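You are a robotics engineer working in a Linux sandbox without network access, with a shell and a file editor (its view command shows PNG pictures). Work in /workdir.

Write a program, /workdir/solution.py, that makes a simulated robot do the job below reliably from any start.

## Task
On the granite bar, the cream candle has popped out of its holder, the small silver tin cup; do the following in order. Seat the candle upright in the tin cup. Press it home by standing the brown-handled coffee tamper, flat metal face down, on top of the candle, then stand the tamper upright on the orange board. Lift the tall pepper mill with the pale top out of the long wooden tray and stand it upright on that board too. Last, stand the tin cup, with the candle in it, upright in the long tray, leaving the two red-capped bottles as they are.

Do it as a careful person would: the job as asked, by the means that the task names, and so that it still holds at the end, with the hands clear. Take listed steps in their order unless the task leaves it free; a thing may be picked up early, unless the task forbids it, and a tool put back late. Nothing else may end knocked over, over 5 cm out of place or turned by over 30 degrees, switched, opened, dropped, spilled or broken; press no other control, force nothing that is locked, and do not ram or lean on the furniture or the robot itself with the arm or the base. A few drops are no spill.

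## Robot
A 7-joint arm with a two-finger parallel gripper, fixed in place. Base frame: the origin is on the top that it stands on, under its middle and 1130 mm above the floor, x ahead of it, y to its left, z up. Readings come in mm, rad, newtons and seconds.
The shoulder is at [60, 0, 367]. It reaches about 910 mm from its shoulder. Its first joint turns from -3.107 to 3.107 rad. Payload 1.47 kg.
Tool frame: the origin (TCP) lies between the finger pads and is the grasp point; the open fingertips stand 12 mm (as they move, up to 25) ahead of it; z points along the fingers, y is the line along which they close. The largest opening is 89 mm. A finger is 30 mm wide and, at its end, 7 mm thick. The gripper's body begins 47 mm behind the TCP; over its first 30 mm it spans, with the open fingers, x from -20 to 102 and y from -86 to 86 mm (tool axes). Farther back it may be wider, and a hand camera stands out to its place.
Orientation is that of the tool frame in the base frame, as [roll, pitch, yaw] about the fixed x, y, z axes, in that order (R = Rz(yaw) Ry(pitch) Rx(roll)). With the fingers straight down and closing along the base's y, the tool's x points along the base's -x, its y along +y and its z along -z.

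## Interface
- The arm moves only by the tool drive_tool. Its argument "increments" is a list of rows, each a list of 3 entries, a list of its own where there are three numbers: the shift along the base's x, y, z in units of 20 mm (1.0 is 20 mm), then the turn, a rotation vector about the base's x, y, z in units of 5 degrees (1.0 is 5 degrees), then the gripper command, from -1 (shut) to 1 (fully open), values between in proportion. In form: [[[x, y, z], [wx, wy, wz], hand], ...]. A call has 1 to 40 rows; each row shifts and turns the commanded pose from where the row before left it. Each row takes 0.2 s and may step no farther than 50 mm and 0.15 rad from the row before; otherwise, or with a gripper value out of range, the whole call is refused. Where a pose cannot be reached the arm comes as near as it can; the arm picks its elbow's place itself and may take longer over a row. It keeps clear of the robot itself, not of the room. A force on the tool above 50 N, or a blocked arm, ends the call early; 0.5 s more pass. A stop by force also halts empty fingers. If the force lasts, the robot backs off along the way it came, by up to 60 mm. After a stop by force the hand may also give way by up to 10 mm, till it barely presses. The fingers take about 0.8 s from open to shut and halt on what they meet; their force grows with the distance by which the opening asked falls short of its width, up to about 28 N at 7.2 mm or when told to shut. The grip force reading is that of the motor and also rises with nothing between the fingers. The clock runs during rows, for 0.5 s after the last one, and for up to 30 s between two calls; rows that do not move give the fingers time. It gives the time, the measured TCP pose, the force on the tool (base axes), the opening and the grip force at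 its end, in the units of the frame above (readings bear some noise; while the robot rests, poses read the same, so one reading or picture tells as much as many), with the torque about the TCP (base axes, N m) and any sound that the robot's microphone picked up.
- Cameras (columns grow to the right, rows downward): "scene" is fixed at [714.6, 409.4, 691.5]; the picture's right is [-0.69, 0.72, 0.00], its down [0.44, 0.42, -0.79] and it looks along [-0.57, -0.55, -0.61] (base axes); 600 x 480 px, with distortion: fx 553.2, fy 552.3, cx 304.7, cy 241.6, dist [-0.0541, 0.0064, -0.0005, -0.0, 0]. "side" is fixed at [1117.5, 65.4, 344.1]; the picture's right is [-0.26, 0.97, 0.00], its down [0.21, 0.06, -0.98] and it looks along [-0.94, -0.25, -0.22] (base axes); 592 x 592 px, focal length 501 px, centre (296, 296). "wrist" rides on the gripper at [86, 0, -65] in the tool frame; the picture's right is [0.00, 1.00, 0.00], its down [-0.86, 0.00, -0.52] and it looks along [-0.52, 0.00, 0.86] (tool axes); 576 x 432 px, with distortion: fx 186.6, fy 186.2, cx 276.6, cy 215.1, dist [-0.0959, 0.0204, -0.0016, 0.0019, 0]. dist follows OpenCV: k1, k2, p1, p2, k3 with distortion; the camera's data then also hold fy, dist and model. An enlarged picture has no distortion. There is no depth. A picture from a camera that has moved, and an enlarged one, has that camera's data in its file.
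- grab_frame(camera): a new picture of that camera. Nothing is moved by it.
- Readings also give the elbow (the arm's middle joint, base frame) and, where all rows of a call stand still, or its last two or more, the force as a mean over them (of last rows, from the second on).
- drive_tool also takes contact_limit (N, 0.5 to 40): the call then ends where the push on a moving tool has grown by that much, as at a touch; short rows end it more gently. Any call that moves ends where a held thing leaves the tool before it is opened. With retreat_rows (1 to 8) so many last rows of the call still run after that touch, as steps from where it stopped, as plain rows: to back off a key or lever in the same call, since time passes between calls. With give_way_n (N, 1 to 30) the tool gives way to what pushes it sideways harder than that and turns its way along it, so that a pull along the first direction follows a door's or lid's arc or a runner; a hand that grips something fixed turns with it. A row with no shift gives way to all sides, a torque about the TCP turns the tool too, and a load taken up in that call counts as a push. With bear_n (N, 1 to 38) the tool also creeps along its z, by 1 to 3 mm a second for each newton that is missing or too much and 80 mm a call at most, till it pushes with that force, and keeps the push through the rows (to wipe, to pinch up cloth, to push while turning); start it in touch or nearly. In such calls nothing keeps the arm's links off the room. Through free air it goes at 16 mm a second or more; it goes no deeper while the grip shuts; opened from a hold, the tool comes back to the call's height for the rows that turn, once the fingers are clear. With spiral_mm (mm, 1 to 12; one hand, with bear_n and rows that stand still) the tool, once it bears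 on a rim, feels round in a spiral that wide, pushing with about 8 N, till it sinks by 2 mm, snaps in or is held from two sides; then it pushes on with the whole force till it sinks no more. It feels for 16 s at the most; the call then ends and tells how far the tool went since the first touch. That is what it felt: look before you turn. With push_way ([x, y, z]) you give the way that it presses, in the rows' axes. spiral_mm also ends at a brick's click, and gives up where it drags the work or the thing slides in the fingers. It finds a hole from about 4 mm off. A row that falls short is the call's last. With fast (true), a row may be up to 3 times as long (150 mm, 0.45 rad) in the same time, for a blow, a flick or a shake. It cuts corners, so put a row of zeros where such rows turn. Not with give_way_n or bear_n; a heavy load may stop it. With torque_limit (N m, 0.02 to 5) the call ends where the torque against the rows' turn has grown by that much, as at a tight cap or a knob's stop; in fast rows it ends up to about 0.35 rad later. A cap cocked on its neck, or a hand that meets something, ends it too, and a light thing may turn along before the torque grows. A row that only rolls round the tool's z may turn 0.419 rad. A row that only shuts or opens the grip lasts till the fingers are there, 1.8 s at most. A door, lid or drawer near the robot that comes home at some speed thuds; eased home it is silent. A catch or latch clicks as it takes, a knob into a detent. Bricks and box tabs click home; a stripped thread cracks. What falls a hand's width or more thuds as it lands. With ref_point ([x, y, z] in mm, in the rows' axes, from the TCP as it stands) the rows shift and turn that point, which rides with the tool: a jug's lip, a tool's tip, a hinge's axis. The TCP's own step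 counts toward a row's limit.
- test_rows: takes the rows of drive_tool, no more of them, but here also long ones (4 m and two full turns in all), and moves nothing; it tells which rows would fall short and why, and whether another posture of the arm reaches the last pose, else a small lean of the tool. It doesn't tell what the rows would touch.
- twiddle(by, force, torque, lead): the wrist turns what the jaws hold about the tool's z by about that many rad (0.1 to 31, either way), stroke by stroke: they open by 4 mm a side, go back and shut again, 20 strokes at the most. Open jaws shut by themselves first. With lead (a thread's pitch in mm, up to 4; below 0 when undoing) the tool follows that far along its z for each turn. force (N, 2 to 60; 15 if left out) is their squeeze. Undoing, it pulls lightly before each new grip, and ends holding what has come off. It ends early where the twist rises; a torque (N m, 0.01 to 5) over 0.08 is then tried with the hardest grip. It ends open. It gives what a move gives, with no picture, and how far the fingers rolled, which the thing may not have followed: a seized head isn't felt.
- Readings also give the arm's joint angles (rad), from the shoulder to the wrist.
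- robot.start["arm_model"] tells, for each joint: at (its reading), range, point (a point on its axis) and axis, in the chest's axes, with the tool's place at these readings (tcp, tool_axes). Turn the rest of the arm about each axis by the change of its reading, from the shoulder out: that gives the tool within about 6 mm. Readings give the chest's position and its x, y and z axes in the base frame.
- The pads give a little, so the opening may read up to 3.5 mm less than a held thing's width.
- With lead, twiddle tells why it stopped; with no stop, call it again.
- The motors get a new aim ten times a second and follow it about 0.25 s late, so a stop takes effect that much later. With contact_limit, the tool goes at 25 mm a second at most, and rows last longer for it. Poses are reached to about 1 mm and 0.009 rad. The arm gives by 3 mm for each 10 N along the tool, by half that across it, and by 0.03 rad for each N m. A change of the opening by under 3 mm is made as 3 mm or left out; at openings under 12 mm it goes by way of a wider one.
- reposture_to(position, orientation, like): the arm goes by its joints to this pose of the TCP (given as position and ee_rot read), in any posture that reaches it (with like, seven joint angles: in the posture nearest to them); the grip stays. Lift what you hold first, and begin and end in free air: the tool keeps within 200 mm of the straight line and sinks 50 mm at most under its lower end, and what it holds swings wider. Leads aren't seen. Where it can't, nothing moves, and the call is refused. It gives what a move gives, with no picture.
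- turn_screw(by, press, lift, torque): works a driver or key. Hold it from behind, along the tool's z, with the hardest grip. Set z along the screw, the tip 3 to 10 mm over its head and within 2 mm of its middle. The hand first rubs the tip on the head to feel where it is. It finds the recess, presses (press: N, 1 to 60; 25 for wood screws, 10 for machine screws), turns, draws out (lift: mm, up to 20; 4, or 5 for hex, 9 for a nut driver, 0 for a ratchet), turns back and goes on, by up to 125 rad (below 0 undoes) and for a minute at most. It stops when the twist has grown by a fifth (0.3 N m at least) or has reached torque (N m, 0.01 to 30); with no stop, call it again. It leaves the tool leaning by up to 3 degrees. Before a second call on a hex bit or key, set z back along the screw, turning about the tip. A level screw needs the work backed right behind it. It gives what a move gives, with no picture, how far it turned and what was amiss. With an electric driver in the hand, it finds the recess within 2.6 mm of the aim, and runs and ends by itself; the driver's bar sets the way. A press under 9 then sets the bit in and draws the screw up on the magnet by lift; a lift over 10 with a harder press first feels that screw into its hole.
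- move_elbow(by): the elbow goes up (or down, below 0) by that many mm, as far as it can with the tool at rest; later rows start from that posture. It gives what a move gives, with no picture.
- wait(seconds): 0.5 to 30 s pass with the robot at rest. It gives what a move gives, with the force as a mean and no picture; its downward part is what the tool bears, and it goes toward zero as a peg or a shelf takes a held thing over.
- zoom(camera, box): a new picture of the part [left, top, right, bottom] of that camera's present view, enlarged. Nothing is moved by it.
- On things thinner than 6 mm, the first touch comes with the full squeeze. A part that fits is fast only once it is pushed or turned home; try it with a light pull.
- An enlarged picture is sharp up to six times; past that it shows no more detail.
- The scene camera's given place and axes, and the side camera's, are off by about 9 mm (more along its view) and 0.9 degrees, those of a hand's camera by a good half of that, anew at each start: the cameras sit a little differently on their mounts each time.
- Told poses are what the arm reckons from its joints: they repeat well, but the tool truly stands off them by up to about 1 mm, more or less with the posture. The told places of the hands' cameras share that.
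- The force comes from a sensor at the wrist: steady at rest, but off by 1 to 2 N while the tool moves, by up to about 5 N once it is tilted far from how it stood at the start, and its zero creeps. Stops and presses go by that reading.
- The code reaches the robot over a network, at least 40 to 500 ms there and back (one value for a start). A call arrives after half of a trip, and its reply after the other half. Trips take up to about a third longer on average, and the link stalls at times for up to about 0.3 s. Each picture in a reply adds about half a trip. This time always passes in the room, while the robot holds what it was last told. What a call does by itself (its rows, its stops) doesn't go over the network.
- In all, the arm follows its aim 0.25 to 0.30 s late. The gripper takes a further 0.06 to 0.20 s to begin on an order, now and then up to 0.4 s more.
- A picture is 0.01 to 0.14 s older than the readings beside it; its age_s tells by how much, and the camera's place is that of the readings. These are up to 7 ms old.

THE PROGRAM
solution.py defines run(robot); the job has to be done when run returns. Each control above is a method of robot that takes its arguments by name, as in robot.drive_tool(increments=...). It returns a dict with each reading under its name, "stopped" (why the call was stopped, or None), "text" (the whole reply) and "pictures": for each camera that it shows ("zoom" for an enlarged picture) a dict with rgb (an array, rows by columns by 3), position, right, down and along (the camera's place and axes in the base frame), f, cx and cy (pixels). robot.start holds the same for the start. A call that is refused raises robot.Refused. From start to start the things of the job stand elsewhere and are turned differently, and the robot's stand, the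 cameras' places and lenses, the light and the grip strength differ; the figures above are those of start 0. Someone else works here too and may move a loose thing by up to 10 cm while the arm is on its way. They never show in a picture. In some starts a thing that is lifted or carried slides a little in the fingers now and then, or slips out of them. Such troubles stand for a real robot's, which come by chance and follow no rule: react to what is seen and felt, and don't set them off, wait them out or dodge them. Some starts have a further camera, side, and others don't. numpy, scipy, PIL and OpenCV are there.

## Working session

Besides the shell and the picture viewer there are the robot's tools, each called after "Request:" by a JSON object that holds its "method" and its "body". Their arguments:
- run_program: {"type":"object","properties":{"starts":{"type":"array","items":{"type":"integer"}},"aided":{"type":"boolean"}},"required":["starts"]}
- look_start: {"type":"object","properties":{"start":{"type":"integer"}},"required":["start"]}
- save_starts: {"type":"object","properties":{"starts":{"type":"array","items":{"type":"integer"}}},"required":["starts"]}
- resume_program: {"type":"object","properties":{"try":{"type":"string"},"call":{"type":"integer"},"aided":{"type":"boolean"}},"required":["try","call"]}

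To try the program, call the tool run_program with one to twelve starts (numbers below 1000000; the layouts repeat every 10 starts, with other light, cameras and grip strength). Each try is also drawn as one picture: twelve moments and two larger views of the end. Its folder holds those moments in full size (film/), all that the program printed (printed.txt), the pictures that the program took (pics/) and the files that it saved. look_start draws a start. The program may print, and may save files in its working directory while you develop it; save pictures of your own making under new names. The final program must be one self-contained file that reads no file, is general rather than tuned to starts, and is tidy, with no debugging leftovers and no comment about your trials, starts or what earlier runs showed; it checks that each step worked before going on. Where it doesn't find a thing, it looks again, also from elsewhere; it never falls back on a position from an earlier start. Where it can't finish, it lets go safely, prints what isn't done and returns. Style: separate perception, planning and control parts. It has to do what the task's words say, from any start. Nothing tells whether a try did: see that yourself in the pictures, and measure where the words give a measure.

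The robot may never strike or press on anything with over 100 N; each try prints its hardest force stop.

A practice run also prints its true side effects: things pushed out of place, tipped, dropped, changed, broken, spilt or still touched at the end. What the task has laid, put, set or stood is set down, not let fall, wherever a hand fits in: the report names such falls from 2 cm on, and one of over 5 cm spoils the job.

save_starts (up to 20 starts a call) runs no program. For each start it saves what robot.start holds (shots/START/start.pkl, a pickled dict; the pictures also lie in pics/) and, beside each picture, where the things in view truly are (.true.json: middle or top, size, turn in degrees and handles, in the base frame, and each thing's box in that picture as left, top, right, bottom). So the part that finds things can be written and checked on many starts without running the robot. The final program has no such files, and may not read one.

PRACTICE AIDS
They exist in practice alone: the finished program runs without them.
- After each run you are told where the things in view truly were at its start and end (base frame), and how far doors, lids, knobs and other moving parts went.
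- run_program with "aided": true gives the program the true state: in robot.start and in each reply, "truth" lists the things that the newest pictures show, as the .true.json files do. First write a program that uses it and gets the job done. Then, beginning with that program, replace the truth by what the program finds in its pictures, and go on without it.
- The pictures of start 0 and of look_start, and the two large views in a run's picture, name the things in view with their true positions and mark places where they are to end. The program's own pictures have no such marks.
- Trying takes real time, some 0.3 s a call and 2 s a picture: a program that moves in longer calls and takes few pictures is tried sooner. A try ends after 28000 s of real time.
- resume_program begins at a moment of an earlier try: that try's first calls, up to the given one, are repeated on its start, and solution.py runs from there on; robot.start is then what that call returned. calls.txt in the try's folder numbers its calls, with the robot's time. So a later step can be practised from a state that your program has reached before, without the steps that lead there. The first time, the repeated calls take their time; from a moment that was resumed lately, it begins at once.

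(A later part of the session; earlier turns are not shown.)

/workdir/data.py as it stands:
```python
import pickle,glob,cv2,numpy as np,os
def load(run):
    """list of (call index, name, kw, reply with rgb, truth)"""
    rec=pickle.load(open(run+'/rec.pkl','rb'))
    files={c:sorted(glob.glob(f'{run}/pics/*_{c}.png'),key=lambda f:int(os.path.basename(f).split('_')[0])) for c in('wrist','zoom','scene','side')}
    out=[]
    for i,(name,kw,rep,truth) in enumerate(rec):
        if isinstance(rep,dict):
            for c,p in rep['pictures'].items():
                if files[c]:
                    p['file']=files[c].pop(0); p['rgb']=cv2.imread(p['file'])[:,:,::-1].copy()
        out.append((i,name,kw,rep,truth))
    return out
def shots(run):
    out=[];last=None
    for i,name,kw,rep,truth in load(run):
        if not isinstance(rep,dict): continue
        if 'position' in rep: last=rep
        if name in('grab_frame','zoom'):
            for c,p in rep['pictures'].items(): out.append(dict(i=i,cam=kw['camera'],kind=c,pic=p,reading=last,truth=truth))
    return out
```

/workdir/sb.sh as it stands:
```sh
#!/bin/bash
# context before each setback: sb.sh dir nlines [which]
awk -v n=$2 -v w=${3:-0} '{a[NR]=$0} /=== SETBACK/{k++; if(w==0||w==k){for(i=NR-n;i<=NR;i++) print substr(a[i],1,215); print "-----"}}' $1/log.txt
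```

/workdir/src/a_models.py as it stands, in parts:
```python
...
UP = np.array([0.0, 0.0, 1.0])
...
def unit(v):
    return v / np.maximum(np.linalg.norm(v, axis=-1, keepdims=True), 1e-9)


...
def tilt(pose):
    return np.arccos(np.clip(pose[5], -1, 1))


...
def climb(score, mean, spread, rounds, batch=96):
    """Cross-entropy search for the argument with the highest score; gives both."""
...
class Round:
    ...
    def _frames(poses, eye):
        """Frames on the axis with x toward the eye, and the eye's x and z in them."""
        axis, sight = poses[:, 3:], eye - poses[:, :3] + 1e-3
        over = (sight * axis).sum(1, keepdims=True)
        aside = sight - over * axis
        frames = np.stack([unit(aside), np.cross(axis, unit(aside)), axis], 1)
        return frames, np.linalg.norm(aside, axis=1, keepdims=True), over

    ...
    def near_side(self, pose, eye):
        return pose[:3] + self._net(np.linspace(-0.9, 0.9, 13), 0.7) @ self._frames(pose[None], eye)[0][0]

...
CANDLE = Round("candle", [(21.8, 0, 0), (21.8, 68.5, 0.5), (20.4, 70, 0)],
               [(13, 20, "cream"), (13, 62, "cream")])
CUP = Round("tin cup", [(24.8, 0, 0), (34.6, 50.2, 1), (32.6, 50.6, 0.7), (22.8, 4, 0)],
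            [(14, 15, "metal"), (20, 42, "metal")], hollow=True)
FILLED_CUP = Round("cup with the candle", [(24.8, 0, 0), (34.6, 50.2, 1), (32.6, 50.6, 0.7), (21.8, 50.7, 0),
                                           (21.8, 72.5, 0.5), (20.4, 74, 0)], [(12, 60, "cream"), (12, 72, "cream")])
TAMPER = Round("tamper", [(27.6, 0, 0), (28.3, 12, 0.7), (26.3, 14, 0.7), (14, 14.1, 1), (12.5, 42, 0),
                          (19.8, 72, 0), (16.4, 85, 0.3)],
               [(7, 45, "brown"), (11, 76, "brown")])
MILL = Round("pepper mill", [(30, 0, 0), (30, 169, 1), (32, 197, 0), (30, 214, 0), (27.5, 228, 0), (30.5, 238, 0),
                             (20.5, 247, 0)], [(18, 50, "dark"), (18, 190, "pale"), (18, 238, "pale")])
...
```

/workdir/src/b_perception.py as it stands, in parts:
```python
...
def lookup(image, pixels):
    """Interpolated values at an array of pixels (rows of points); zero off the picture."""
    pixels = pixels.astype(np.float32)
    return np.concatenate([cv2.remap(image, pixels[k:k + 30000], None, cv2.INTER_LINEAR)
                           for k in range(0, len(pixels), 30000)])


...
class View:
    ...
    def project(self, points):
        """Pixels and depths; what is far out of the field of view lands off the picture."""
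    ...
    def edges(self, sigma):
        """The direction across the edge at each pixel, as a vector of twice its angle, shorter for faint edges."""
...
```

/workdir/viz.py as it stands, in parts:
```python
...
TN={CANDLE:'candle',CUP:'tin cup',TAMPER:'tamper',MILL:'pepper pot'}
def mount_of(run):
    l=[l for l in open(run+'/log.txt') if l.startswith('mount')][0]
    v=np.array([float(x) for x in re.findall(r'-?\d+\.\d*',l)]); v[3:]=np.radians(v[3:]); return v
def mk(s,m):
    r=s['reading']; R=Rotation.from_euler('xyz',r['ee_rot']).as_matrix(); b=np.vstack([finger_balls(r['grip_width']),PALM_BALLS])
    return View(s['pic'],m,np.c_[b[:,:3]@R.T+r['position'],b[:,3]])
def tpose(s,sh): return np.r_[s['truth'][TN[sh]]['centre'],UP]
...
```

Request:
{"method": "run_program", "body": {"starts": [1,2,3,4,5,6,8], "aided": true}}

```text
start 1: the program ran to its end; ended at 388 s after 230 calls; force stops 0; side effects: none; picture: runs/009_start1/film.png
truly, at the start (base frame, mm): candle middle [466.0, -248.0, 35.0], turned 126.0 degrees; tin cup middle [118.0, -263.0, 25.0], turned 137.0 degrees; tamper middle [418.0, 211.0, 43.0], turned 102.0 degrees; orange board middle [294.0, 11.0, 2.0], turned -71.0 degrees; pepper pot middle [271.0, -400.0, 136.0], turned 90.0 degrees; wooden tray middle [270.0, -480.0, 31.0], turned 90.0 degrees; vinegar bottle middle [271.0, -495.0, 130.0], turned -105.0 degrees
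truly, at the end (base frame, mm): candle middle [272.0, -395.0, 51.0], turned -174.0 degrees; tin cup middle [272.0, -395.0, 38.0], turned -163.0 degrees; tamper middle [369.0, 76.0, 47.0], turned 106.0 degrees; orange board middle [294.0, 11.0, 2.0], turned -71.0 degrees; pepper pot middle [264.0, 2.0, 128.0], turned 104.0 degrees; wooden tray middle [271.0, -481.0, 31.0], turned 90.0 degrees; microwave power dial middle [398.0, 321.0, 212.0], turned to 180.0 degrees (shut 0.0, open 180.0); microwave timer dial middle [398.0, 321.0, 106.0], turned to -0.0 degrees (shut 0.0, open 300.0); microwave door middle [159.0, 348.0, 154.0], turned to 0.0 degrees (shut 0.0, open 100.0); tea box middle [365.0, 500.0, 375.0], turned 10.0 degrees; rice packet middle [173.0, 490.0, 384.0], turned 0.0 degrees; dark plate middle [125.0, 490.0, 303.0], turned 90.0 degrees; salt packet middle [90.0, 490.0, 384.0], turned 0.0 degrees
truly, parts that move: microwave power dial turns from 0 (shut) to 180 (open) degrees: 180 at the start, 180 to 180 on the way, 180 at the end; microwave timer dial turns from 0 (shut) to 300 (open) degrees: -0 at the start, -0 to -0 on the way, -0 at the end; microwave door turns from 0 (shut) to 100 (open) degrees: 0 at the start, 0 to 0 on the way, 0 at the end; bottle cooler left lid slides from 0 (shut) to 470 (open) mm: 460 at the start, 460 to 460 on the way, 460 at the end; bottle cooler right lid slides from 0 (shut) to 470 (open) mm: 0 at the start, 0 to 0 on the way, 0 at the end; microwave turntable turns from 0 (shut) to 90 (open) degrees: 0 at the start, 0 to 0 on the way, 0 at the end
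Setback: the fingers did not shut on the tamper
The job is done.

start 2: the program ran to its end; ended at 373 s after 192 calls; force stops 0; side effects: none; picture: runs/009_start2/film.png
truly, at the start (base frame, mm): candle middle [442.0, -283.0, 35.0], turned -21.0 degrees; tin cup middle [108.0, -209.0, 25.0], turned 178.0 degrees; tamper middle [377.0, 188.0, 43.0], turned -125.0 degrees; orange board middle [340.0, -10.0, 2.0], turned 90.0 degrees; pepper pot middle [271.0, -400.0, 136.0], turned 90.0 degrees; wooden tray middle [270.0, -480.0, 31.0], turned 90.0 degrees; vinegar bottle middle [271.0, -495.0, 130.0], turned -105.0 degrees; straw mat middle [301.0, -468.0, 2.0], its own corners [[403.0, -703.0, 2.0], [401.0, -246.0, 2.0], [204.0, -237.0, 2.0], [206.0, -694.0, 2.0]], 100% lying open; vinegar bottle middle [271.0, -575.0, 130.0], turned -143.0 degrees
truly, at the end (base frame, mm): candle middle [271.0, -396.0, 52.0], turned 69.0 degrees; tin cup middle [270.0, -396.0, 38.0], turned -92.0 degrees; tamper middle [430.0, 25.0, 47.0], turned -125.0 degrees; orange board middle [340.0, -10.0, 2.0], turned 90.0 degrees; pepper pot middle [315.0, -11.0, 128.0], turned 90.0 degrees; wooden tray middle [270.0, -481.0, 31.0], turned 90.0 degrees; microwave power dial middle [399.0, 320.0, 212.0], turned to 180.0 degrees (shut 0.0, open 180.0); microwave timer dial middle [399.0, 320.0, 106.0], turned to -0.0 degrees (shut 0.0, open 300.0); microwave door middle [159.0, 348.0, 154.0], turned to 0.0 degrees (shut 0.0, open 100.0); tea box middle [365.0, 500.0, 375.0], turned 10.0 degrees; rice packet middle [173.0, 490.0, 384.0], turned 0.0 degrees; dark plate middle [125.0, 490.0, 303.0], turned 90.0 degrees; salt packet middle [90.0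, 490.0, 384.0], turned 0.0 degrees
truly, parts that move: microwave power dial turns from 0 (shut) to 180 (open) degrees: 180 at the start, 180 to 180 on the way, 180 at the end; microwave timer dial turns from 0 (shut) to 300 (open) degrees: -0 at the start, -0 to -0 on the way, -0 at the end; microwave door turns from 0 (shut) to 100 (open) degrees: 0 at the start, 0 to 0 on the way, 0 at the end; bottle cooler left lid slides from 0 (shut) to 470 (open) mm: 460 at the start, 460 to 460 on the way, 460 at the end; bottle cooler right lid slides from 0 (shut) to 470 (open) mm: 0 at the start, 0 to 0 on the way, 0 at the end; microwave turntable turns from 0 (shut) to 90 (open) degrees: 0 at the start, 0 to 0 on the way, 0 at the end
The job is done.

start 3: the program ran to its end; ended at 394 s after 232 calls; force stops 0; side effects: none; picture: runs/009_start3/film.png
truly, at the start (base frame, mm): candle middle [391.0, -143.0, 35.0], turned -54.0 degrees; tin cup middle [132.0, -199.0, 25.0], turned 60.0 degrees; tamper middle [371.0, 182.0, 43.0], turned 143.0 degrees; orange board middle [340.0, -10.0, 2.0], turned 90.0 degrees; pepper pot middle [274.0, -374.0, 136.0], turned -93.0 degrees; wooden tray middle [270.0, -480.0, 31.0], turned 90.0 degrees; microwave power dial middle [398.0, 321.0, 212.0], turned to 180.0 degrees (shut 0.0, open 180.0); microwave timer dial middle [398.0, 321.0, 106.0], turned to -0.0 degrees (shut 0.0, open 300.0)
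truly, at the end (base frame, mm): candle middle [270.0, -395.0, 51.0], turned 22.0 degrees; tin cup middle [270.0, -395.0, 38.0], turned 136.0 degrees; tamper middle [430.0, 25.0, 47.0], turned 147.0 degrees; orange board middle [340.0, -10.0, 2.0], turned 90.0 degrees; pepper pot middle [316.0, -10.0, 128.0], turned -93.0 degrees; wooden tray middle [271.0, -482.0, 31.0], turned 90.0 degrees; microwave power dial middle [398.0, 321.0, 212.0], turned to 180.0 degrees (shut 0.0, open 180.0); microwave timer dial middle [398.0, 321.0, 106.0], turned to -0.0 degrees (shut 0.0, open 300.0); microwave door middle [159.0, 348.0, 154.0], turned to 0.0 degrees (shut 0.0, open 100.0); tea box middle [365.0, 500.0, 375.0], turned 10.0 degrees; rice packet middle [173.0, 490.0, 384.0], turned 0.0 degrees; dark plate middle [125.0, 490.0, 303.0], turned 90.0 degrees; salt packet middle [90.0, 490.0, 384.0], turned 0.0 degrees
truly, parts that move: microwave power dial turns from 0 (shut) to 180 (open) degrees: 180 at the start, 180 to 180 on the way, 180 at the end; microwave timer dial turns from 0 (shut) to 300 (open) degrees: -0 at the start, -0 to -0 on the way, -0 at the end; microwave door turns from 0 (shut) to 100 (open) degrees: 0 at the start, 0 to 0 on the way, 0 at the end; bottle cooler right lid slides from 0 (shut) to 470 (open) mm: 0 at the start, 0 to 0 on the way, 0 at the end; bottle cooler left lid slides from 0 (shut) to 470 (open) mm: 460 at the start, 460 to 460 on the way, 460 at the end; microwave turntable turns from 0 (shut) to 90 (open) degrees: 0 at the start, 0 to 0 on the way, 0 at the end
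Setback: the cup with the candle is not where it was
The job is done.

start 4: the program ran to its end; ended at 679 s after 236 calls; force stops 0; side effects: none; picture: runs/009_start4/film.png
truly, at the start (base frame, mm): candle middle [462.0, -231.0, 35.0], turned -142.0 degrees; tin cup middle [123.0, -215.0, 25.0], turned -8.0 degrees; tamper middle [439.0, 240.0, 43.0], turned 75.0 degrees; orange board middle [310.0, 10.0, 2.0], turned -61.0 degrees; pepper pot middle [271.0, -400.0, 136.0], turned 90.0 degrees; wooden tray middle [270.0, -480.0, 31.0], turned 90.0 degrees; microwave power dial middle [398.0, 321.0, 212.0], turned to 180.0 degrees (shut 0.0, open 180.0); microwave timer dial middle [398.0, 321.0, 106.0], turned to -0.0 degrees (shut 0.0, open 300.0); microwave door middle [159.0, 348.0, 154.0], turned to 0.0 degrees (shut 0.0, open 100.0); tea box middle [365.0, 500.0, 375.0], turned 10.0 degrees
truly, at the end (base frame, mm): candle middle [124.0, -216.0, 39.0], turned -143.0 degrees; tin cup middle [124.0, -216.0, 25.0], turned -8.0 degrees; tamper middle [129.0, -204.0, 117.0], turned 70.0 degrees; orange board middle [310.0, 10.0, 2.0], turned -61.0 degrees; pepper pot middle [271.0, -400.0, 136.0], turned 90.0 degrees; wooden tray middle [270.0, -480.0, 31.0], turned 90.0 degrees; microwave power dial middle [398.0, 321.0, 212.0], turned to 180.0 degrees (shut 0.0, open 180.0); microwave door middle [159.0, 348.0, 154.0], turned to 0.0 degrees (shut 0.0, open 100.0); microwave timer dial middle [398.0, 321.0, 106.0], turned to -0.0 degrees (shut 0.0, open 300.0); rice packet middle [173.0, 490.0, 384.0], turned 0.0 degrees; dark plate middle [125.0, 490.0, 303.0], turned 90.0 degrees; salt packet middle [90.0, 490.0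, 384.0], turned 0.0 degrees; tea box middle [365.0, 500.0, 375.0], turned 10.0 degrees
truly, parts that move: microwave power dial turns from 0 (shut) to 180 (open) degrees: 180 at the start, 180 to 180 on the way, 180 at the end; microwave timer dial turns from 0 (shut) to 300 (open) degrees: -0 at the start, -0 to -0 on the way, -0 at the end; microwave door turns from 0 (shut) to 100 (open) degrees: 0 at the start, 0 to 0 on the way, 0 at the end; bottle cooler right lid slides from 0 (shut) to 470 (open) mm: 0 at the start, 0 to 0 on the way, 0 at the end; bottle cooler left lid slides from 0 (shut) to 470 (open) mm: 460 at the start, 460 to 460 on the way, 460 at the end
Setback: the candle is not where it was
Setback: the tamper is not where it was
Setback: the cup or the candle is nowhere to be seen
Setback: the cup or the candle is nowhere to be seen
Setback: the cup or the candle is nowhere to be seen
Setback: the cup or the candle is nowhere to be seen
Not done: press the candle home with the tamper; stand the tamper on the board; stand the pepper mill on the board; stand the cup in the tray

start 5: the program ran to its end; ended at 453 s after 212 calls; force stops 0; side effects: none; picture: runs/009_start5/film.png
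truly, at the start (base frame, mm): candle middle [455.0, -35.0, 35.0], turned 132.0 degrees; tin cup middle [347.0, -58.0, 25.0], turned 41.0 degrees; tamper middle [380.0, 380.0, 43.0], turned -55.0 degrees; orange board middle [282.0, 175.0, 2.0], turned 83.0 degrees; pepper pot middle [271.0, -300.0, 136.0], turned 90.0 degrees; wooden tray middle [270.0, -380.0, 31.0], turned 90.0 degrees; vinegar bottle middle [271.0, -395.0, 130.0], turned -105.0 degrees; vinegar bottle middle [271.0, -475.0, 130.0], turned -143.0 degrees; straw mat middle [301.0, -368.0, 2.0], its own corners [[403.0, -603.0, 2.0], [401.0, -146.0, 2.0], [204.0, -137.0, 2.0], [206.0, -594.0, 2.0]], 100% lying open
truly, at the end (base frame, mm): candle middle [273.0, -295.0, 52.0], turned 128.0 degrees; tin cup middle [273.0, -295.0, 38.0], turned 38.0 degrees; tamper middle [226.0, 219.0, 47.0], turned -38.0 degrees; orange board middle [282.0, 175.0, 2.0], turned 83.0 degrees; pepper pot middle [337.0, 168.0, 128.0], turned 87.0 degrees; wooden tray middle [270.0, -381.0, 31.0], turned 90.0 degrees; microwave power dial middle [398.0, 421.0, 212.0], turned to 180.0 degrees (shut 0.0, open 180.0); microwave door middle [159.0, 448.0, 154.0], turned to 0.0 degrees (shut 0.0, open 100.0); microwave timer dial middle [398.0, 421.0, 106.0], turned to -0.0 degrees (shut 0.0, open 300.0); rice packet middle [173.0, 590.0, 384.0], turned 0.0 degrees; dark plate middle [125.0, 590.0, 303.0], turned 90.0 degrees; salt packet middle [90.0, 590.0, 384.0], turned 0.0 degrees
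truly, parts that move: microwave power dial turns from 0 (shut) to 180 (open) degrees: 180 at the start, 180 to 180 on the way, 180 at the end; microwave timer dial turns from 0 (shut) to 300 (open) degrees: -0 at the start, -0 to -0 on the way, -0 at the end; microwave door turns from 0 (shut) to 100 (open) degrees: 0 at the start, 0 to 0 on the way, 0 at the end; bottle cooler right lid slides from 0 (shut) to 470 (open) mm: 0 at the start, 0 to 0 on the way, 0 at the end; bottle cooler left lid slides from 0 (shut) to 470 (open) mm: 460 at the start, 460 to 460 on the way, 460 at the end; microwave turntable turns from 0 (shut) to 90 (open) degrees: 0 at the start, 0 to 0 on the way, 0 at the end
Setback: the tamper is not where it was
The job is done.

start 6: the program ran to its end; ended at 342 s after 197 calls; force stops 0; side effects: none; picture: runs/009_start6/film.png
truly, at the start (base frame, mm): candle middle [465.0, -220.0, 35.0], turned 107.0 degrees; tin cup middle [192.0, -146.0, 25.0], turned -100.0 degrees; tamper middle [400.0, 214.0, 43.0], turned -135.0 degrees; orange board middle [300.0, 26.0, 2.0], turned -94.0 degrees; pepper pot middle [271.0, -400.0, 136.0], turned 90.0 degrees; wooden tray middle [270.0, -480.0, 31.0], turned 90.0 degrees; vinegar bottle middle [271.0, -495.0, 130.0], turned -105.0 degrees; vinegar bottle middle [271.0, -575.0, 130.0], turned -143.0 degrees; straw mat middle [301.0, -468.0, 2.0], its own corners [[403.0, -703.0, 2.0], [401.0, -246.0, 2.0], [204.0, -237.0, 2.0], [206.0, -694.0, 2.0]], 100% lying open
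truly, at the end (base frame, mm): candle middle [276.0, -394.0, 51.0], turned 166.0 degrees; tin cup middle [276.0, -394.0, 38.0], turned -25.0 degrees; tamper middle [396.0, 59.0, 47.0], turned -136.0 degrees; orange board middle [300.0, 26.0, 2.0], turned -94.0 degrees; pepper pot middle [280.0, 33.0, 128.0], turned 105.0 degrees; wooden tray middle [270.0, -481.0, 31.0], turned 90.0 degrees; microwave power dial middle [398.0, 321.0, 212.0], turned to 180.0 degrees (shut 0.0, open 180.0); microwave timer dial middle [398.0, 321.0, 106.0], turned to -0.0 degrees (shut 0.0, open 300.0); microwave door middle [159.0, 348.0, 154.0], turned to 0.0 degrees (shut 0.0, open 100.0); tea box middle [365.0, 500.0, 375.0], turned 10.0 degrees; rice packet middle [173.0, 490.0, 384.0], turned 0.0 degrees; dark plate middle [125.0, 490.0, 303.0], turned 90.0 degrees; salt packet middle [90.0, 490.0, 384.0], turned 0.0 degrees
truly, parts that move: microwave power dial turns from 0 (shut) to 180 (open) degrees: 180 at the start, 180 to 180 on the way, 180 at the end; microwave timer dial turns from 0 (shut) to 300 (open) degrees: -0 at the start, -0 to -0 on the way, -0 at the end; microwave door turns from 0 (shut) to 100 (open) degrees: 0 at the start, 0 to 0 on the way, 0 at the end; bottle cooler right lid slides from 0 (shut) to 470 (open) mm: 0 at the start, 0 to 0 on the way, 0 at the end; bottle cooler left lid slides from 0 (shut) to 470 (open) mm: 460 at the start, 460 to 460 on the way, 460 at the end; microwave turntable turns from 0 (shut) to 90 (open) degrees: 0 at the start, 0 to 0 on the way, 0 at the end
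The job is done.

start 8: the program ran to its end; ended at 418 s after 195 calls; force stops 0; side effects: none; picture: runs/009_start8/film.png
truly, at the start (base frame, mm): candle middle [436.0, -45.0, 35.0], turned 154.0 degrees; tin cup middle [302.0, -95.0, 25.0], turned -176.0 degrees; tamper middle [390.0, 316.0, 43.0], turned 131.0 degrees; orange board middle [340.0, 90.0, 2.0], turned 90.0 degrees; pepper pot middle [271.0, -300.0, 136.0], turned 90.0 degrees; wooden tray middle [270.0, -380.0, 31.0], turned 90.0 degrees; vinegar bottle middle [271.0, -395.0, 130.0], turned -105.0 degrees; vinegar bottle middle [271.0, -475.0, 130.0], turned -143.0 degrees; straw mat middle [301.0, -368.0, 2.0], its own corners [[403.0, -603.0, 2.0], [401.0, -146.0, 2.0], [204.0, -137.0, 2.0], [206.0, -594.0, 2.0]], 100% lying open; napkin dispenser middle [290.0, -725.0, 75.0], turned 0.0 degrees
truly, at the end (base frame, mm): candle middle [272.0, -294.0, 51.0], turned 169.0 degrees; tin cup middle [271.0, -294.0, 38.0], turned -161.0 degrees; tamper middle [430.0, 125.0, 47.0], turned 126.0 degrees; orange board middle [340.0, 90.0, 2.0], turned 90.0 degrees; pepper pot middle [270.0, 104.0, 128.0], turned 89.0 degrees; wooden tray middle [270.0, -381.0, 31.0], turned 90.0 degrees; microwave power dial middle [398.0, 421.0, 212.0], turned to 180.0 degrees (shut 0.0, open 180.0); microwave door middle [159.0, 448.0, 154.0], turned to 0.0 degrees (shut 0.0, open 100.0); microwave timer dial middle [398.0, 421.0, 106.0], turned to -0.0 degrees (shut 0.0, open 300.0); rice packet middle [173.0, 590.0, 384.0], turned 0.0 degrees; dark plate middle [125.0, 590.0, 303.0], turned 90.0 degrees; salt packet middle [90.0, 590.0, 384.0], turned 0.0 degrees
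truly, parts that move: microwave power dial turns from 0 (shut) to 180 (open) degrees: 180 at the start, 180 to 180 on the way, 180 at the end; microwave timer dial turns from 0 (shut) to 300 (open) degrees: -0 at the start, -0 to -0 on the way, -0 at the end; microwave door turns from 0 (shut) to 100 (open) degrees: 0 at the start, 0 to 0 on the way, 0 at the end; bottle cooler right lid slides from 0 (shut) to 470 (open) mm: 0 at the start, 0 to 0 on the way, 0 at the end; bottle cooler left lid slides from 0 (shut) to 470 (open) mm: 460 at the start, 460 to 460 on the way, 460 at the end; microwave turntable turns from 0 (shut) to 90 (open) degrees: 0 at the start, 0 to 0 on the way, 0 at the end
The job is done.
```

```bash
cd /workdir; ./sb.sh runs/009_start4 6 1 | cut -c1-150; ./sb.sh runs/009_start4 34 2 | cut -c1-150; grep -A12 -m1 "SETBACK the tamper" runs/009_start4/log.txt >/dev/null;  awk '/=== SETBACK/{k++} k==2' runs/009_start4/log.txt | grep -v "^ #" | sed -n 6,18p | cut -c1-130; ./sb.sh runs/009_start3 6 1 | cut -c1-150; ./sb.sh runs/009_start5 6 1 | cut -c1-150; grep -h "pressed" runs/009*/log.txt | tr '\n' ';'; grep -h pregrip runs/009*/log.txt | sed 's/ERR.*//; s/pregrip//' | sort | tr '\n' ';' | sed 's/cup with the candle/F/g; s/pepper mill/M/g; s/tamper/T/g; s/candle/C/g; s/  */ /g'
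```

```text
 #31 move_e 0 {'by': 150} t 94.2 [507.9, -258.8, 350.0] F [-0.2, -0.2, 0.0] w 72.0 0.2 ['out of reach, approached as far as the arm can: row 1']
 #32 drive_ 10  t 96.9 [485.5, -245.3, 143.9] F [-0.2, -0.2, 0.1] w 72.0 0.1 
      T candle [462.0, -221.0, 35.0] 1
      T candle [462.0, -198.0, 35.0] 0
      T candle [461.0, -174.0, 35.0] 0
  refit candle 0.13 4.86 ERR [  1.2 -63.1   0. ]
=== SETBACK the candle is not where it was
-----
load tamper 0.0 0.82 ERR [-2.3 -3.2  0.9]
 #113 drive_ 3  t 223.6 [183.4, -173.4, 117.8] F [0.2, -0.2, -3.6] w 38.4 27.7 
      T tamper [187.0, -170.0, 85.0] 10
load tamper 0.5 0.68 ERR [-2.8 -3.9  1.2]
  refit cup with the candle 0.37 4.36 ERR [-2.6 -1.5  0.3]
 #115 drive_ 6  t 225.7 [184.3, -174.0, 169.4] F [0.0, -0.5, -3.6] w 38.4 27.6 
      T tamper [188.0, -171.0, 136.0] 10
      T tamper [188.0, -170.0, 136.0] 10
load tamper 0.0 0.74 ERR [-2.9 -4.5  1.8]
  refit cup with the candle 0.48 4.26 ERR [-3.  -1.4  0.3]
 #117 move_e 0 {'by': 150} t 227.0 [183.9, -173.7, 168.9] F [0.3, -0.2, -3.8] w 38.4 28.0 ['out of reach, approached as far as the arm can: row 1']
 #118 drive_ 8  t 229.2 [120.4, -211.2, 169.7] F [0.1, -0.1, -3.4] w 38.0 28.0 
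      T tamper [126.0, -207.0, 135.0] 14
load tamper 1.0 0.62 ERR [-5.  -5.   3.1]
  refit cup with the candle 0.56 4.15 ERR [-2.6 -1.3  0.3]
 #120 drive_ 20 {'contact_limit': 4} t 230.7 [120.7, -211.2, 167.8] F [0.2, -0.3, -3.7] w 38.0 28.0 ['stopped in row 3: the force on the tool changed 
      T candle [124.0, -216.0, 50.0] 1
      T tamper [126.0, -206.0, 134.0] 14
 #121 drive_ 14 {'bear_n': 25.0, 'push_way': [0, 0, -1]} t 234.1 [123.5, -215.0, 153.2] F [0.47, 0.49, 14.74] w 37.6 27.7 
      T candle [123.0, -216.0, 39.0] 1
      T tamper [128.0, -209.0, 122.0] 15
pressed 18.44 4.75
 #122 drive_ 1  t 236.2 [123.1, -213.8, 153.5] F [0.57, 0.18, -1.1] w 59.1 0.6 
      T candle [124.0, -215.0, 39.0] 0
      T tamper [131.0, -203.0, 119.0] 7
 #123 move_e 0 {'by': 150} t 237.3 [123.3, -213.8, 153.4] F [0.8, 0.7, -0.1] w 59.1 1.2 ['out of reach, approached as far as the arm can: row 1']
      T tamper [131.0, -203.0, 119.0] 6
 #124 drive_ 9  t 239.7 [141.7, -232.3, 225.1] F [0.2, -0.3, -0.3] w 59.1 0.1 
      T candle [124.0, -216.0, 39.0] 0
      T tin cup [124.0, -216.0, 25.0] 0
      T tamper [129.0, -204.0, 117.0] 0
 #125 move_e 0 {'by': 150} t 240.9 [141.5, -232.2, 225.1] F [0.1, -0.1, -0.1] w 59.1 0.0 ['out of reach, approached as far as the arm can: row 1']
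 #126 drive_ 3  t 242.1 [144.6, -234.1, 233.4] F [0.1, -0.4, -0.3] w 59.1 0.1 
  refit tamper 0.61 10.68 ERR [ 0.5 -1.2 -0.5]
=== SETBACK the tamper is not where it was
-----
find pepper mill [ 271.33 -401.1   136.      0.      0.      1.  ] 0.7 ERR [ 0.3 -1.1  0. ]
find tamper [ 128.55 -204.71  116.5     0.      0.      1.  ] 0.57 ERR [-0.5 -0.7 -0.5]
    or [ 232.39 -415.76   36.24   -0.32   -0.94   -0.14] 0.4 ERR [ 103.4 -211.8  -80.8]
    or [ 272.25 -398.54   66.67   -1.      0.03    0.07] 0.41 ERR [ 143.2 -194.5  -50.3]
find cup with the candle [ 124.85 -224.13   37.      0.      0.      1.  ] 0.27 ERR [ 0.8 -8.1  0.3]
    or [488.07 220.95  31.43   0.98  -0.02   0.19] 0.32 ERR [352.6 437.2   4.2]
    or [ 320.43 -546.43   75.      0.99   -0.02   -0.1 ] 0.39 ERR [ 184.8 -330.2   51.2]
find candle [ 353.27 -579.86   35.      0.      0.      1.  ] 0.26 ERR [ 229.3 -363.9   -4. ]
    or [ 530.09 -115.22   21.8    -0.01    1.      0.  ] 0.46 ERR [406.1 100.8 -17.2]
    or [ 365.44 -613.63   35.74   -0.99   -0.03   -0.1 ] 0.34 ERR [ 241.4 -397.6   -3.3]
find tin cup [ 530.3  -278.42   25.3     0.      0.      1.  ] 0.26 ERR [406.3 -62.4   0.3]
    or [ 532.94 -301.64   29.19    0.98    0.01    0.19] 0.34 ERR [408.9 -85.6   4.2]
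    or [ 174.27 -493.09   80.19    0.05   -0.18    0.98] 0.34 ERR [  50.3 -277.1   55.2]
  refit cup with the candle 0.63 7.3 ERR [-0.2  1.4  0.3]
 #115 drive_ 8  t 217.1 [192.2, -159.4, 162.8] F [-0.3, -0.3, -3.2] w 39.2 27.0 
      T tamper [193.0, -161.0, 138.0] 1
      T tamper [193.0, -162.0, 138.0] 1
load tamper 0.0 0.9 ERR [ 0.5  0.6 -0.2]
  refit cup with the candle 0.59 9.01 ERR [-0.5 -0.5  0.3]
=== SETBACK the cup with the candle is not where it was
-----
 #57 drive_ 15  t 164.3 [397.7, 311.0, 349.1] F [-0.1, -1.0, 1.3] w 64.1 0.1 
 #58 drive_ 1  t 166.2 [398.0, 310.4, 349.4] F [-0.04, -0.92, 1.29] w 68.0 0.0 
  refit tamper 0.6 0.82 ERR [-1.3  0.4 -0.5]
 #60 drive_ 11  t 170.1 [387.8, 346.4, 131.0] F [-0.1, -0.8, 1.4] w 68.0 0.0 
      T tamper [327.0, 341.0, 43.0] 0
  refit tamper 0.05 6.88 ERR [57.7 43.1 -0.5]
=== SETBACK the tamper is not where it was
-----
pressed 18.94 -0.87;pressed 19.31 -0.74;pressed 17.0 -1.21;pressed 18.44 4.75;pressed 17.59 -1.18;pressed 18.42 -3.78;pressed 21.46 -4.14; C 0.51 0.92 1.0 ; C 0.69 0.34 1.0 ; C 0.7 0.61 1.0 ; C 0.72 0.38 1.0 ; C 0.74 0.32 1.0 ; C 0.74 0.53 1.0 ; C 0.78 0.49 1.0 ; F 0.23 4.0 0.99 ; F 0.32 1.06 0.97 ; F 0.35 0.37 0.97 ; F 0.36 0.4 0.98 ; F 0.37 0.59 0.97 ; F 0.37 0.8 1.0 ; M 0.54 0.23 0.97 ; M 0.61 0.17 1.0 ; M 0.61 0.38 0.87 ; M 0.63 0.85 1.0 ; M 0.63 0.98 0.97 ; M 0.65 0.75 1.0 ; T 0.05 1.94 1.0 ; T 0.47 0.92 1.0 ; T 0.49 0.61 1.0 ; T 0.51 0.44 1.0 ; T 0.52 0.33 1.0 ; T 0.52 1.09 1.0 ; T 0.54 0.26 1.0 ; T 0.54 0.54 1.0 ; T 0.56 0.36 1.0 ; T 0.57 0.62 1.0 ; T 0.58 0.69 1.0 ; T 0.58 0.78 1.0 ; T 0.61 0.66 1.0 ; T 0.62 0.16 1.0 ; T 0.64 0.73 1.0 ;
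```

```bash
cd /workdir && awk '/STEP press/{s=1} s' runs/009_start4/log.txt | grep -E "T tamper|^load|drive" | sed -n 6,32p | cut -c1-120; awk '/STEP press/{exit} 1' runs/009_start3/log.txt | tail -12 | cut -c1-130;  awk '/STEP press/{s=1} s' runs/009_start3/log.txt | grep -E "cup" | head -5; python3 viz.py runs/009_start4 $(python3 - <<'E'
from data import *
print(' '.join('%dt'%s['i'] for s in shots('runs/009_start4') if 85<s['i']<120 and s['reading']['gripper_force']>10))
E
)
```

```text
 #93 drive_ 10  t 200.2 [456.1, 223.2, 138.0] F [0.2, -0.3, -0.3] w 67.6 0.0 
 #96 drive_ 18 {'contact_limit': 6} t 204.6 [438.2, 240.1, 67.9] F [0.1, -0.2, -0.1] w 67.6 0.1 
 #98 drive_ 1  t 206.2 [438.5, 240.3, 68.1] F [0.23, -0.03, 0.01] w 39.3 28.1 
 #101 drive_ 4  t 208.5 [438.2, 240.7, 85.2] F [0.4, -0.4, -3.6] w 39.3 27.7 
      T tamper [438.0, 240.0, 60.0] 0
      T tamper [439.0, 240.0, 60.0] 0
load tamper -0.5 0.9 ERR [-0.2  0.1 -0.4]
 #103 drive_ 9  t 211.1 [402.8, 157.1, 84.6] F [0.1, -0.2, -3.7] w 39.3 27.7 
      T tamper [403.0, 157.0, 59.0] 0
load tamper 0.0 0.73 ERR [ 0.7 -0.1  0. ]
 #105 drive_ 11  t 214.0 [356.1, 47.2, 85.3] F [0.1, -0.1, -3.6] w 39.3 28.1 
      T tamper [356.0, 47.0, 60.0] 0
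      T tamper [356.0, 47.0, 59.0] 0
load tamper 0.5 0.84 ERR [0.9 0.  0.7]
 #107 drive_ 14  t 217.5 [292.1, -95.4, 85.0] F [0.2, -0.2, -3.5] w 38.7 27.6 
      T tamper [294.0, -93.0, 53.0] 7
      T tamper [295.0, -93.0, 53.0] 7
load tamper 6.0 0.45 ERR [-2.4 -3.   6.4]
 #109 drive_ 12  t 220.7 [189.6, -169.8, 92.7] F [0.2, -0.5, -3.6] w 38.7 27.6 
      T tamper [193.0, -167.0, 60.0] 7
load tamper -0.5 0.74 ERR [-2.6 -3.3  1.1]
 #111 drive_ 4  t 222.2 [189.9, -169.7, 117.5] F [0.1, -0.1, -3.9] w 38.7 27.9 
      T tamper [193.0, -167.0, 85.0] 7
load tamper 0.0 0.82 ERR [-2.3 -3.2  0.9]
 #113 drive_ 3  t 223.6 [183.4, -173.4, 117.8] F [0.2, -0.2, -3.6] w 38.4 27.7 
      T tamper [187.0, -170.0, 85.0] 10
load tamper 0.5 0.68 ERR [-2.8 -3.9  1.2]
      T candle [133.0, -200.0, 107.0] 0
load candle -0.5 0.94 ERR [-0.8  0.3 -0.5]
  refit tin cup 0.7 0.28 ERR [ 0.2 -0.3  0.3]
 #52 drive_ 39 {'contact_limit': 4} t 127.3 [132.6, -200.3, 98.2] F [0.5, -0.4, -0.9] w 43.5 27.4 ['stopped in row 23: the force o
      T candle [133.0, -200.0, 60.0] 0
      T tin cup [133.0, -200.0, 25.0] 0
 #53 drive_ 14 {'bear_n': 9.0, 'push_way': [0, 0, -1]} t 130.9 [133.0, -200.9, 94.0] F [-0.83, 1.54, 6.43] w 43.5 27.8 
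      T candle [133.0, -201.0, 56.0] 0
 #54 drive_ 1  t 132.6 [133.0, -200.9, 93.9] F [0.07, 0.0, 0.24] w 63.5 0.0 
      T tin cup [133.0, -201.0, 25.0] 0
 #55 drive_ 9  t 135.2 [147.7, -226.8, 172.6] F [0.4, 0.0, 0.1] w 63.5 0.1 
  refit cup with the candle 0.61 1.28 ERR [-0.3  0.3  0.3]
  refit cup with the candle 0.45 8.33 ERR [-3.7  7.9  0.3]
  refit cup with the candle 0.46 8.43 ERR [-0.3  0.1  0.3]
  refit cup with the candle 0.43 7.68 ERR [-2.1  0.3  0.3]
  refit cup with the candle 0.48 7.78 ERR [-2.3  0.2  0.3]
  refit cup with the candle 0.6 8.42 ERR [-0.6  0.   0.3]
```

View /workdir/tmp/a.png

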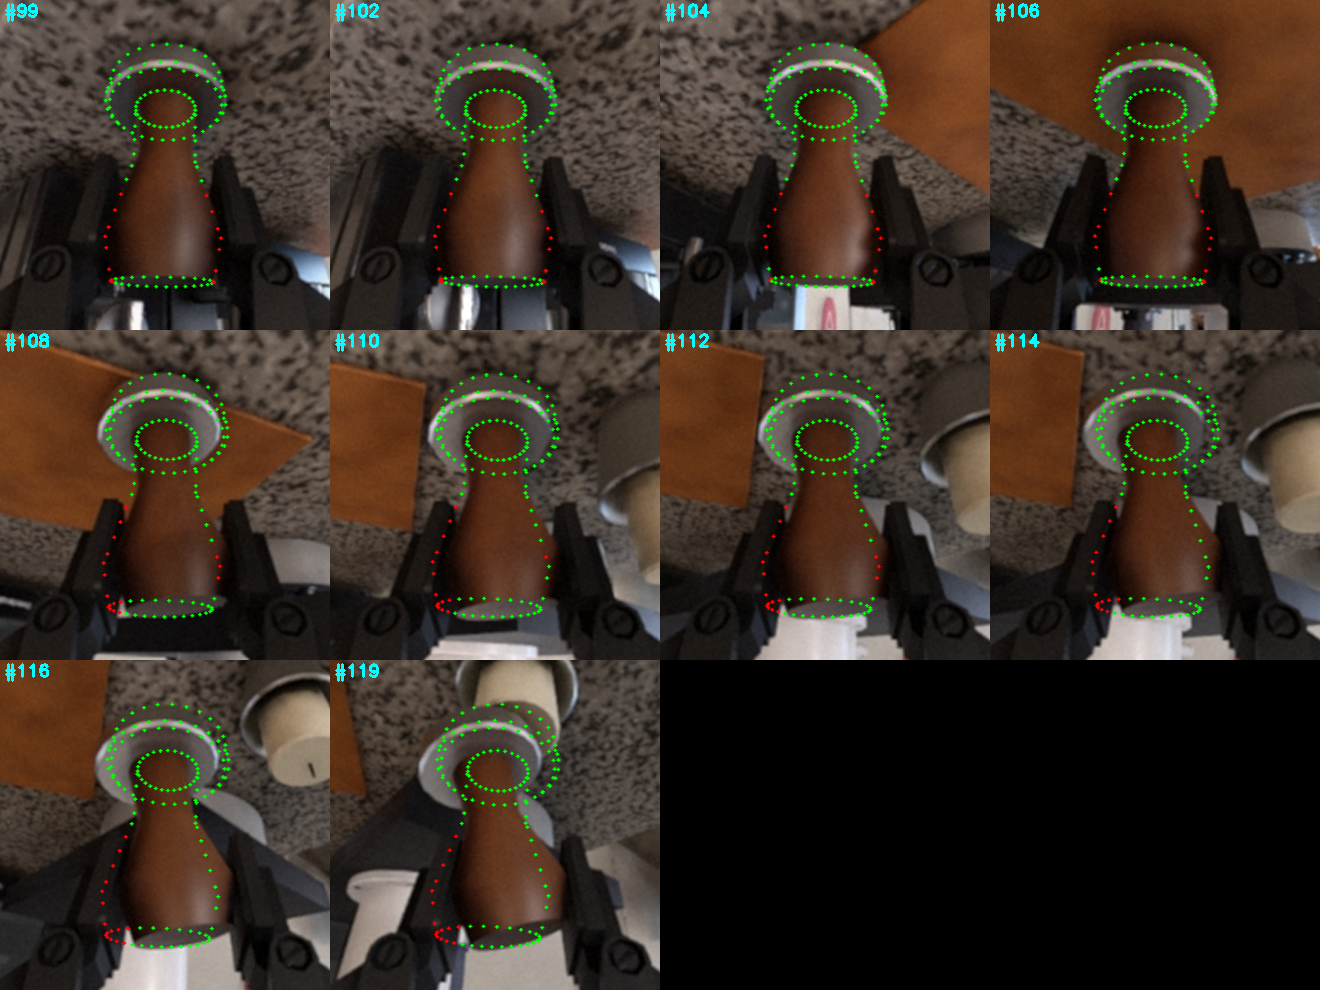

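```bash
cd /workdir && for d in runs/009*; do grep -A2 "'bear_n': 9" $d/log.txt | grep -v "T tin" | head -2| sed "s/.*} t//" | tr '\n' ' ' | cut -c1-130; echo; done; cat > tmp/e.py <<'E'
import sys,time; sys.path.insert(0,'.')
from viz import *
HH={CANDLE:60,TAMPER:72,MILL:200,FILLED_CUP:50}
def track(shape,before,now,moves,others=()):
    view,pose=before
    net=shape.near_side(pose,view.eye)
    spacing=np.linalg.norm(np.gradient(view.project(net)[0],axis=0),axis=-1).ravel()
    local=(net.reshape(-1,3)-pose[:3])@shape._frames(pose[None],view.eye)[0][0].T
    def pattern(view,poses,sigma):
        pixels,depth=view.project(poses[:,None,:3]+local@shape._frames(poses,view.eye)[0])
        f=lookup(view.edges(sigma),pixels)
        return unit(((f-f.mean(1,keepdims=True))*np.sqrt(spacing)[:,None]).reshape(len(poses),-1))
    def moved(a):
        p=now[1]+a@moves; return np.c_[p[:,:3],unit(p[:,3:])]
    def agree(a,sigma): return pattern(now[0],moved(a),sigma)@pattern(view,pose[None],sigma)[0]-np.abs(a)@[0.003,PEN,PEN]
    A=np.arange(-4,35,1.)[:,None]*[1,0,0]; best=A[agree(A,3).argmax()]
    best,s=climb(lambda a:agree(a,3),best,2.5,3,48)
    best,s=climb(lambda a:agree(a,1.5),best,1,3,48)
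    return best,s,moved(best[None])[0]
PEN=0.006
for mode in('first',):
  res={}
  for run in sorted(glob.glob('runs/00[89]*')):
    m=mount_of(run); last=None
    for s in shots(run):
        r=s['reading']; w=r['grip_width']
        if r['gripper_force']<10 or w<20: last=None; continue
        sh=min((CANDLE,44),(TAMPER,39),(MILL,63),(FILLED_CUP,69),key=lambda x:abs(x[1]-w))[0]
        p=tpose(s,CUP)+[0,0,12,0,0,0] if sh is FILLED_CUP else tpose(s,sh); tt=s['truth'][TN.get(sh,'tin cup')]['tilt']
        R=Rotation.from_euler('xyz',r['ee_rot']).as_matrix(); v=mk(s,m)
        if last:
            e=np.r_[R@last[2][:3]+r['position'],R@last[2][3:]]
            lever=sh.height/2-HH[sh]; side=np.cross(R[:,1],e[3:])
            moves=np.array([np.r_[-UP,0,0,0],np.r_[side*lever,side]*0.01745,np.r_[R[:,1]*lever,R[:,1]]*0.01745])
            t=time.time(); b,a,q=track(sh,last[:2],(v,e),moves); t=time.time()-t
            res.setdefault(sh.name,[]).append(np.r_[a,np.linalg.norm(q[:3]-p[:3]),abs(np.degrees(tilt(q))-tt)])
            if np.abs(b).max()>2.2 or tt>2: print(f"{run[5:]}#{s['i']} {sh.name[:4]}",b.round(1),f"true {e[2]-p[2]:.0f} {tt}deg  {a:.2f}",(q[:3]-p[:3]).round(1))
        if not last or mode=='prev': last=(v,p,np.r_[(p[:3]-r['position'])@R,p[3:]@R])
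  for k,a in res.items(): a=np.array(a); print(k,len(a),np.percentile(a[:,0],[0,10,50]).round(2),np.percentile(a[:,1:],[50,90,100],axis=0).T.round(1).tolist(),t)
E
python3 tmp/e.py
```

```text
 131.0 [118.8, -265.7, 89.5] F [-1.29, 1.56, 5.03] w 43.5 28.3        T candle [119.0, -264.0, 51.0] 0 

 137.1 [109.7, -211.7, 89.5] F [-0.44, 1.03, 3.85] w 43.9 27.5        T candle [109.0, -210.0, 51.0] 0 

 130.9 [133.0, -200.9, 94.0] F [-0.83, 1.54, 6.43] w 43.5 27.8        T candle [133.0, -201.0, 56.0] 0 

 175.8 [124.7, -217.0, 96.3] F [-0.45, 0.82, 4.71] w 43.2 27.9        T candle [124.0, -215.0, 51.0] 0 

 143.0 [347.1, -58.3, 92.0] F [-1.75, 0.77, 5.85] w 44.0 27.7        T candle [348.0, -58.0, 54.0] 0 

 132.8 [194.1, -143.9, 90.7] F [-0.62, 1.88, 4.69] w 43.6 28.1        T candle [195.0, -146.0, 52.0] 0 

 148.7 [304.0, -95.9, 84.6] F [-0.47, 0.31, 3.07] w 43.7 27.7        T candle [303.0, -96.0, 46.0] 0 

008_start0#78 tamp [ 4.3 -0.3  2.8] true 5 4deg  0.63 [-0.  -0.4  0.7]
008_start0#80 tamp [4.9 0.  2.9] true 6 4deg  0.64 [ 0.5 -0.5  0.9]
008_start3#124 tamp [4.6 0.  1.3] true 6 2deg  0.84 [-0.  -0.3  1.3]
008_start3#126 tamp [ 4.8 -0.1  1.6] true 5 2deg  0.80 [-0.4 -0.6  0.1]
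008_start3#128 tamp [5.4 0.3 2.2] true 5 2deg  0.80 [0.2 0.1 0.1]
008_start3#130 tamp [5.1 0.1 2. ] true 6 2deg  0.76 [-0.2 -0.3  0.5]
008_start3#132 tamp [5.3 0.2 1. ] true 6 2deg  0.78 [-0.3 -0.4  0.4]
008_start3#134 tamp [5.2 0.1 1.1] true 6 2deg  0.81 [0.2 0.1 0.5]
008_start3#136 tamp [4.8 0.  1.3] true 5 2deg  0.84 [-0.   0.6  0.4]
008_start3#162 tamp [12.8  0.3  0.2] true 13 0deg  0.79 [-0.3  0.7  0.2]
008_start3#165 tamp [12.9  0.3  0.2] true 13 0deg  0.80 [-0.  -0.2  0.4]
008_start3#167 tamp [12.7 -0.1  0.1] true 13 0deg  0.80 [0.2 0.2 0.6]
008_start3#201 tamp [4. 0. 0.] true 4 1deg  0.77 [-0.4 -0.2 -0. ]
008_start3#203 tamp [ 3.7  0.  -0.1] true 4 1deg  0.79 [-0.2  0.3  0.8]
008_start3#205 tamp [3.7 0.  0. ] true 4 1deg  0.80 [ 0.4 -0.1  0.8]
008_start3#207 tamp [ 4.   0.  -0.8] true 5 1deg  0.86 [-0.1 -0.5  0.8]
008_start3#209 tamp [ 4.2  0.2 -0.3] true 4 1deg  0.86 [-0.2  0.5  0.3]
008_start3#232 tamp [ 6.   0.1 -2.3] true 6 3deg  0.77 [-0.1 -0.   0.3]
008_start3#234 tamp [ 6.   0.2 -3. ] true 6 3deg  0.80 [-0.4 -0.5 -0.3]
008_start3#236 tamp [ 5.8 -0.1 -2. ] true 6 3deg  0.83 [ 0.  -0.1  0.4]
008_start7#67 cand [-4.7 -7.9 -0. ] true 0 0deg  0.63 [-2.8  1.1  5.1]
008_start7#111 tamp [5.6 0.  1.4] true 6 1deg  0.81 [0.5 0.3 0.5]
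008_start7#128 tamp [1.7 0.1 1.7] true 2 3deg  0.88 [-0.  -0.4  0.6]
008_start7#130 tamp [3.9 0.1 5.6] true 4 8deg  0.76 [ 0.8 -0.7  0.5]
008_start7#132 tamp [3.1 0.1 6.4] true 4 8deg  0.75 [ 1.4 -1.2  0.8]
009_start3#180 pepp [-5.  -0.1 -0. ] true -5 0deg  0.73 [-0.7  0.8 -0.5]
009_start3#182 pepp [-7.  -0.   0.1] true -8 0deg  0.66 [-0.8 -0.1 -1. ]
009_start3#184 pepp [-7.4  0.8  0.7] true -8 0deg  0.68 [ 0.2  0.6 -1.1]
009_start3#186 pepp [-7.1  0.8 -0. ] true -8 0deg  0.69 [-0.  -0.7 -1.4]
009_start4#71 cand [ 5.5 -0.   0.6] true 6 0deg  0.79 [-0.4 -0.6  0.9]
009_start4#73 cand [5.8 0.1 0. ] true 7 0deg  0.79 [-0.7 -1.   0.9]
009_start4#75 cand [5.4 0.1 0.3] true 6 0deg  0.79 [ 0.1 -0.7  0.7]
009_start4#108 tamp [7.1 0.1 6. ] true 7 7deg  0.66 [-0.6 -0.2 -0.2]
009_start4#110 tamp [ 6.6 -0.   6.1] true 8 7deg  0.62 [-0.7 -0.7  1.1]
009_start4#112 tamp [6.5 0.2 5. ] true 7 7deg  0.64 [-0.6 -1.1  1. ]
009_start4#114 tamp [7.5 0.2 8.1] true 8 10deg  0.60 [-0.1 -0.6  0.2]
009_start4#116 tamp [ 7.1 -0.1  7.1] true 8 10deg  0.64 [-0.6 -1.4  1.2]
009_start4#119 tamp [ 8.3  0.1 11.2] true 10 14deg  0.61 [-0.9 -0.6  1.3]
009_start5#159 pepp [-2.4 -0.2  0.2] true -3 0deg  0.67 [-1.2  0.1 -0.5]
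009_start5#161 pepp [-2.4 -0.  -0.1] true -2 0deg  0.66 [-1.1 -0.1  0. ]
009_start5#163 pepp [-7.8  0.9 -0. ] true -8 0deg  0.65 [ 0.5 -0.4 -0.3]
009_start6#177 cup  [0.9 0.2 2.8] true -1 0deg  0.54 [-0.7  1.8 -1.5]
009_start8#114 tamp [ 4.  -0.2 -0.9] true 5 2deg  0.84 [0.4 1.3 0.8]
candle 54 [0.63 0.78 0.86] [[0.6, 1.1, 5.9], [0.2, 0.8, 7.8]] 0.07465720176696777
tamper 177 [0.6  0.72 0.82] [[0.8, 1.6, 3.2], [0.4, 0.9, 3.0]] 0.07465720176696777
pepper mill 62 [0.59 0.63 0.7 ] [[0.9, 1.6, 3.0], [0.4, 0.9, 1.6]] 0.07465720176696777
cup with the candle 55 [0.45 0.53 0.66] [[0.9, 1.6, 2.5], [0.4, 1.3, 3.0]] 0.07465720176696777
```

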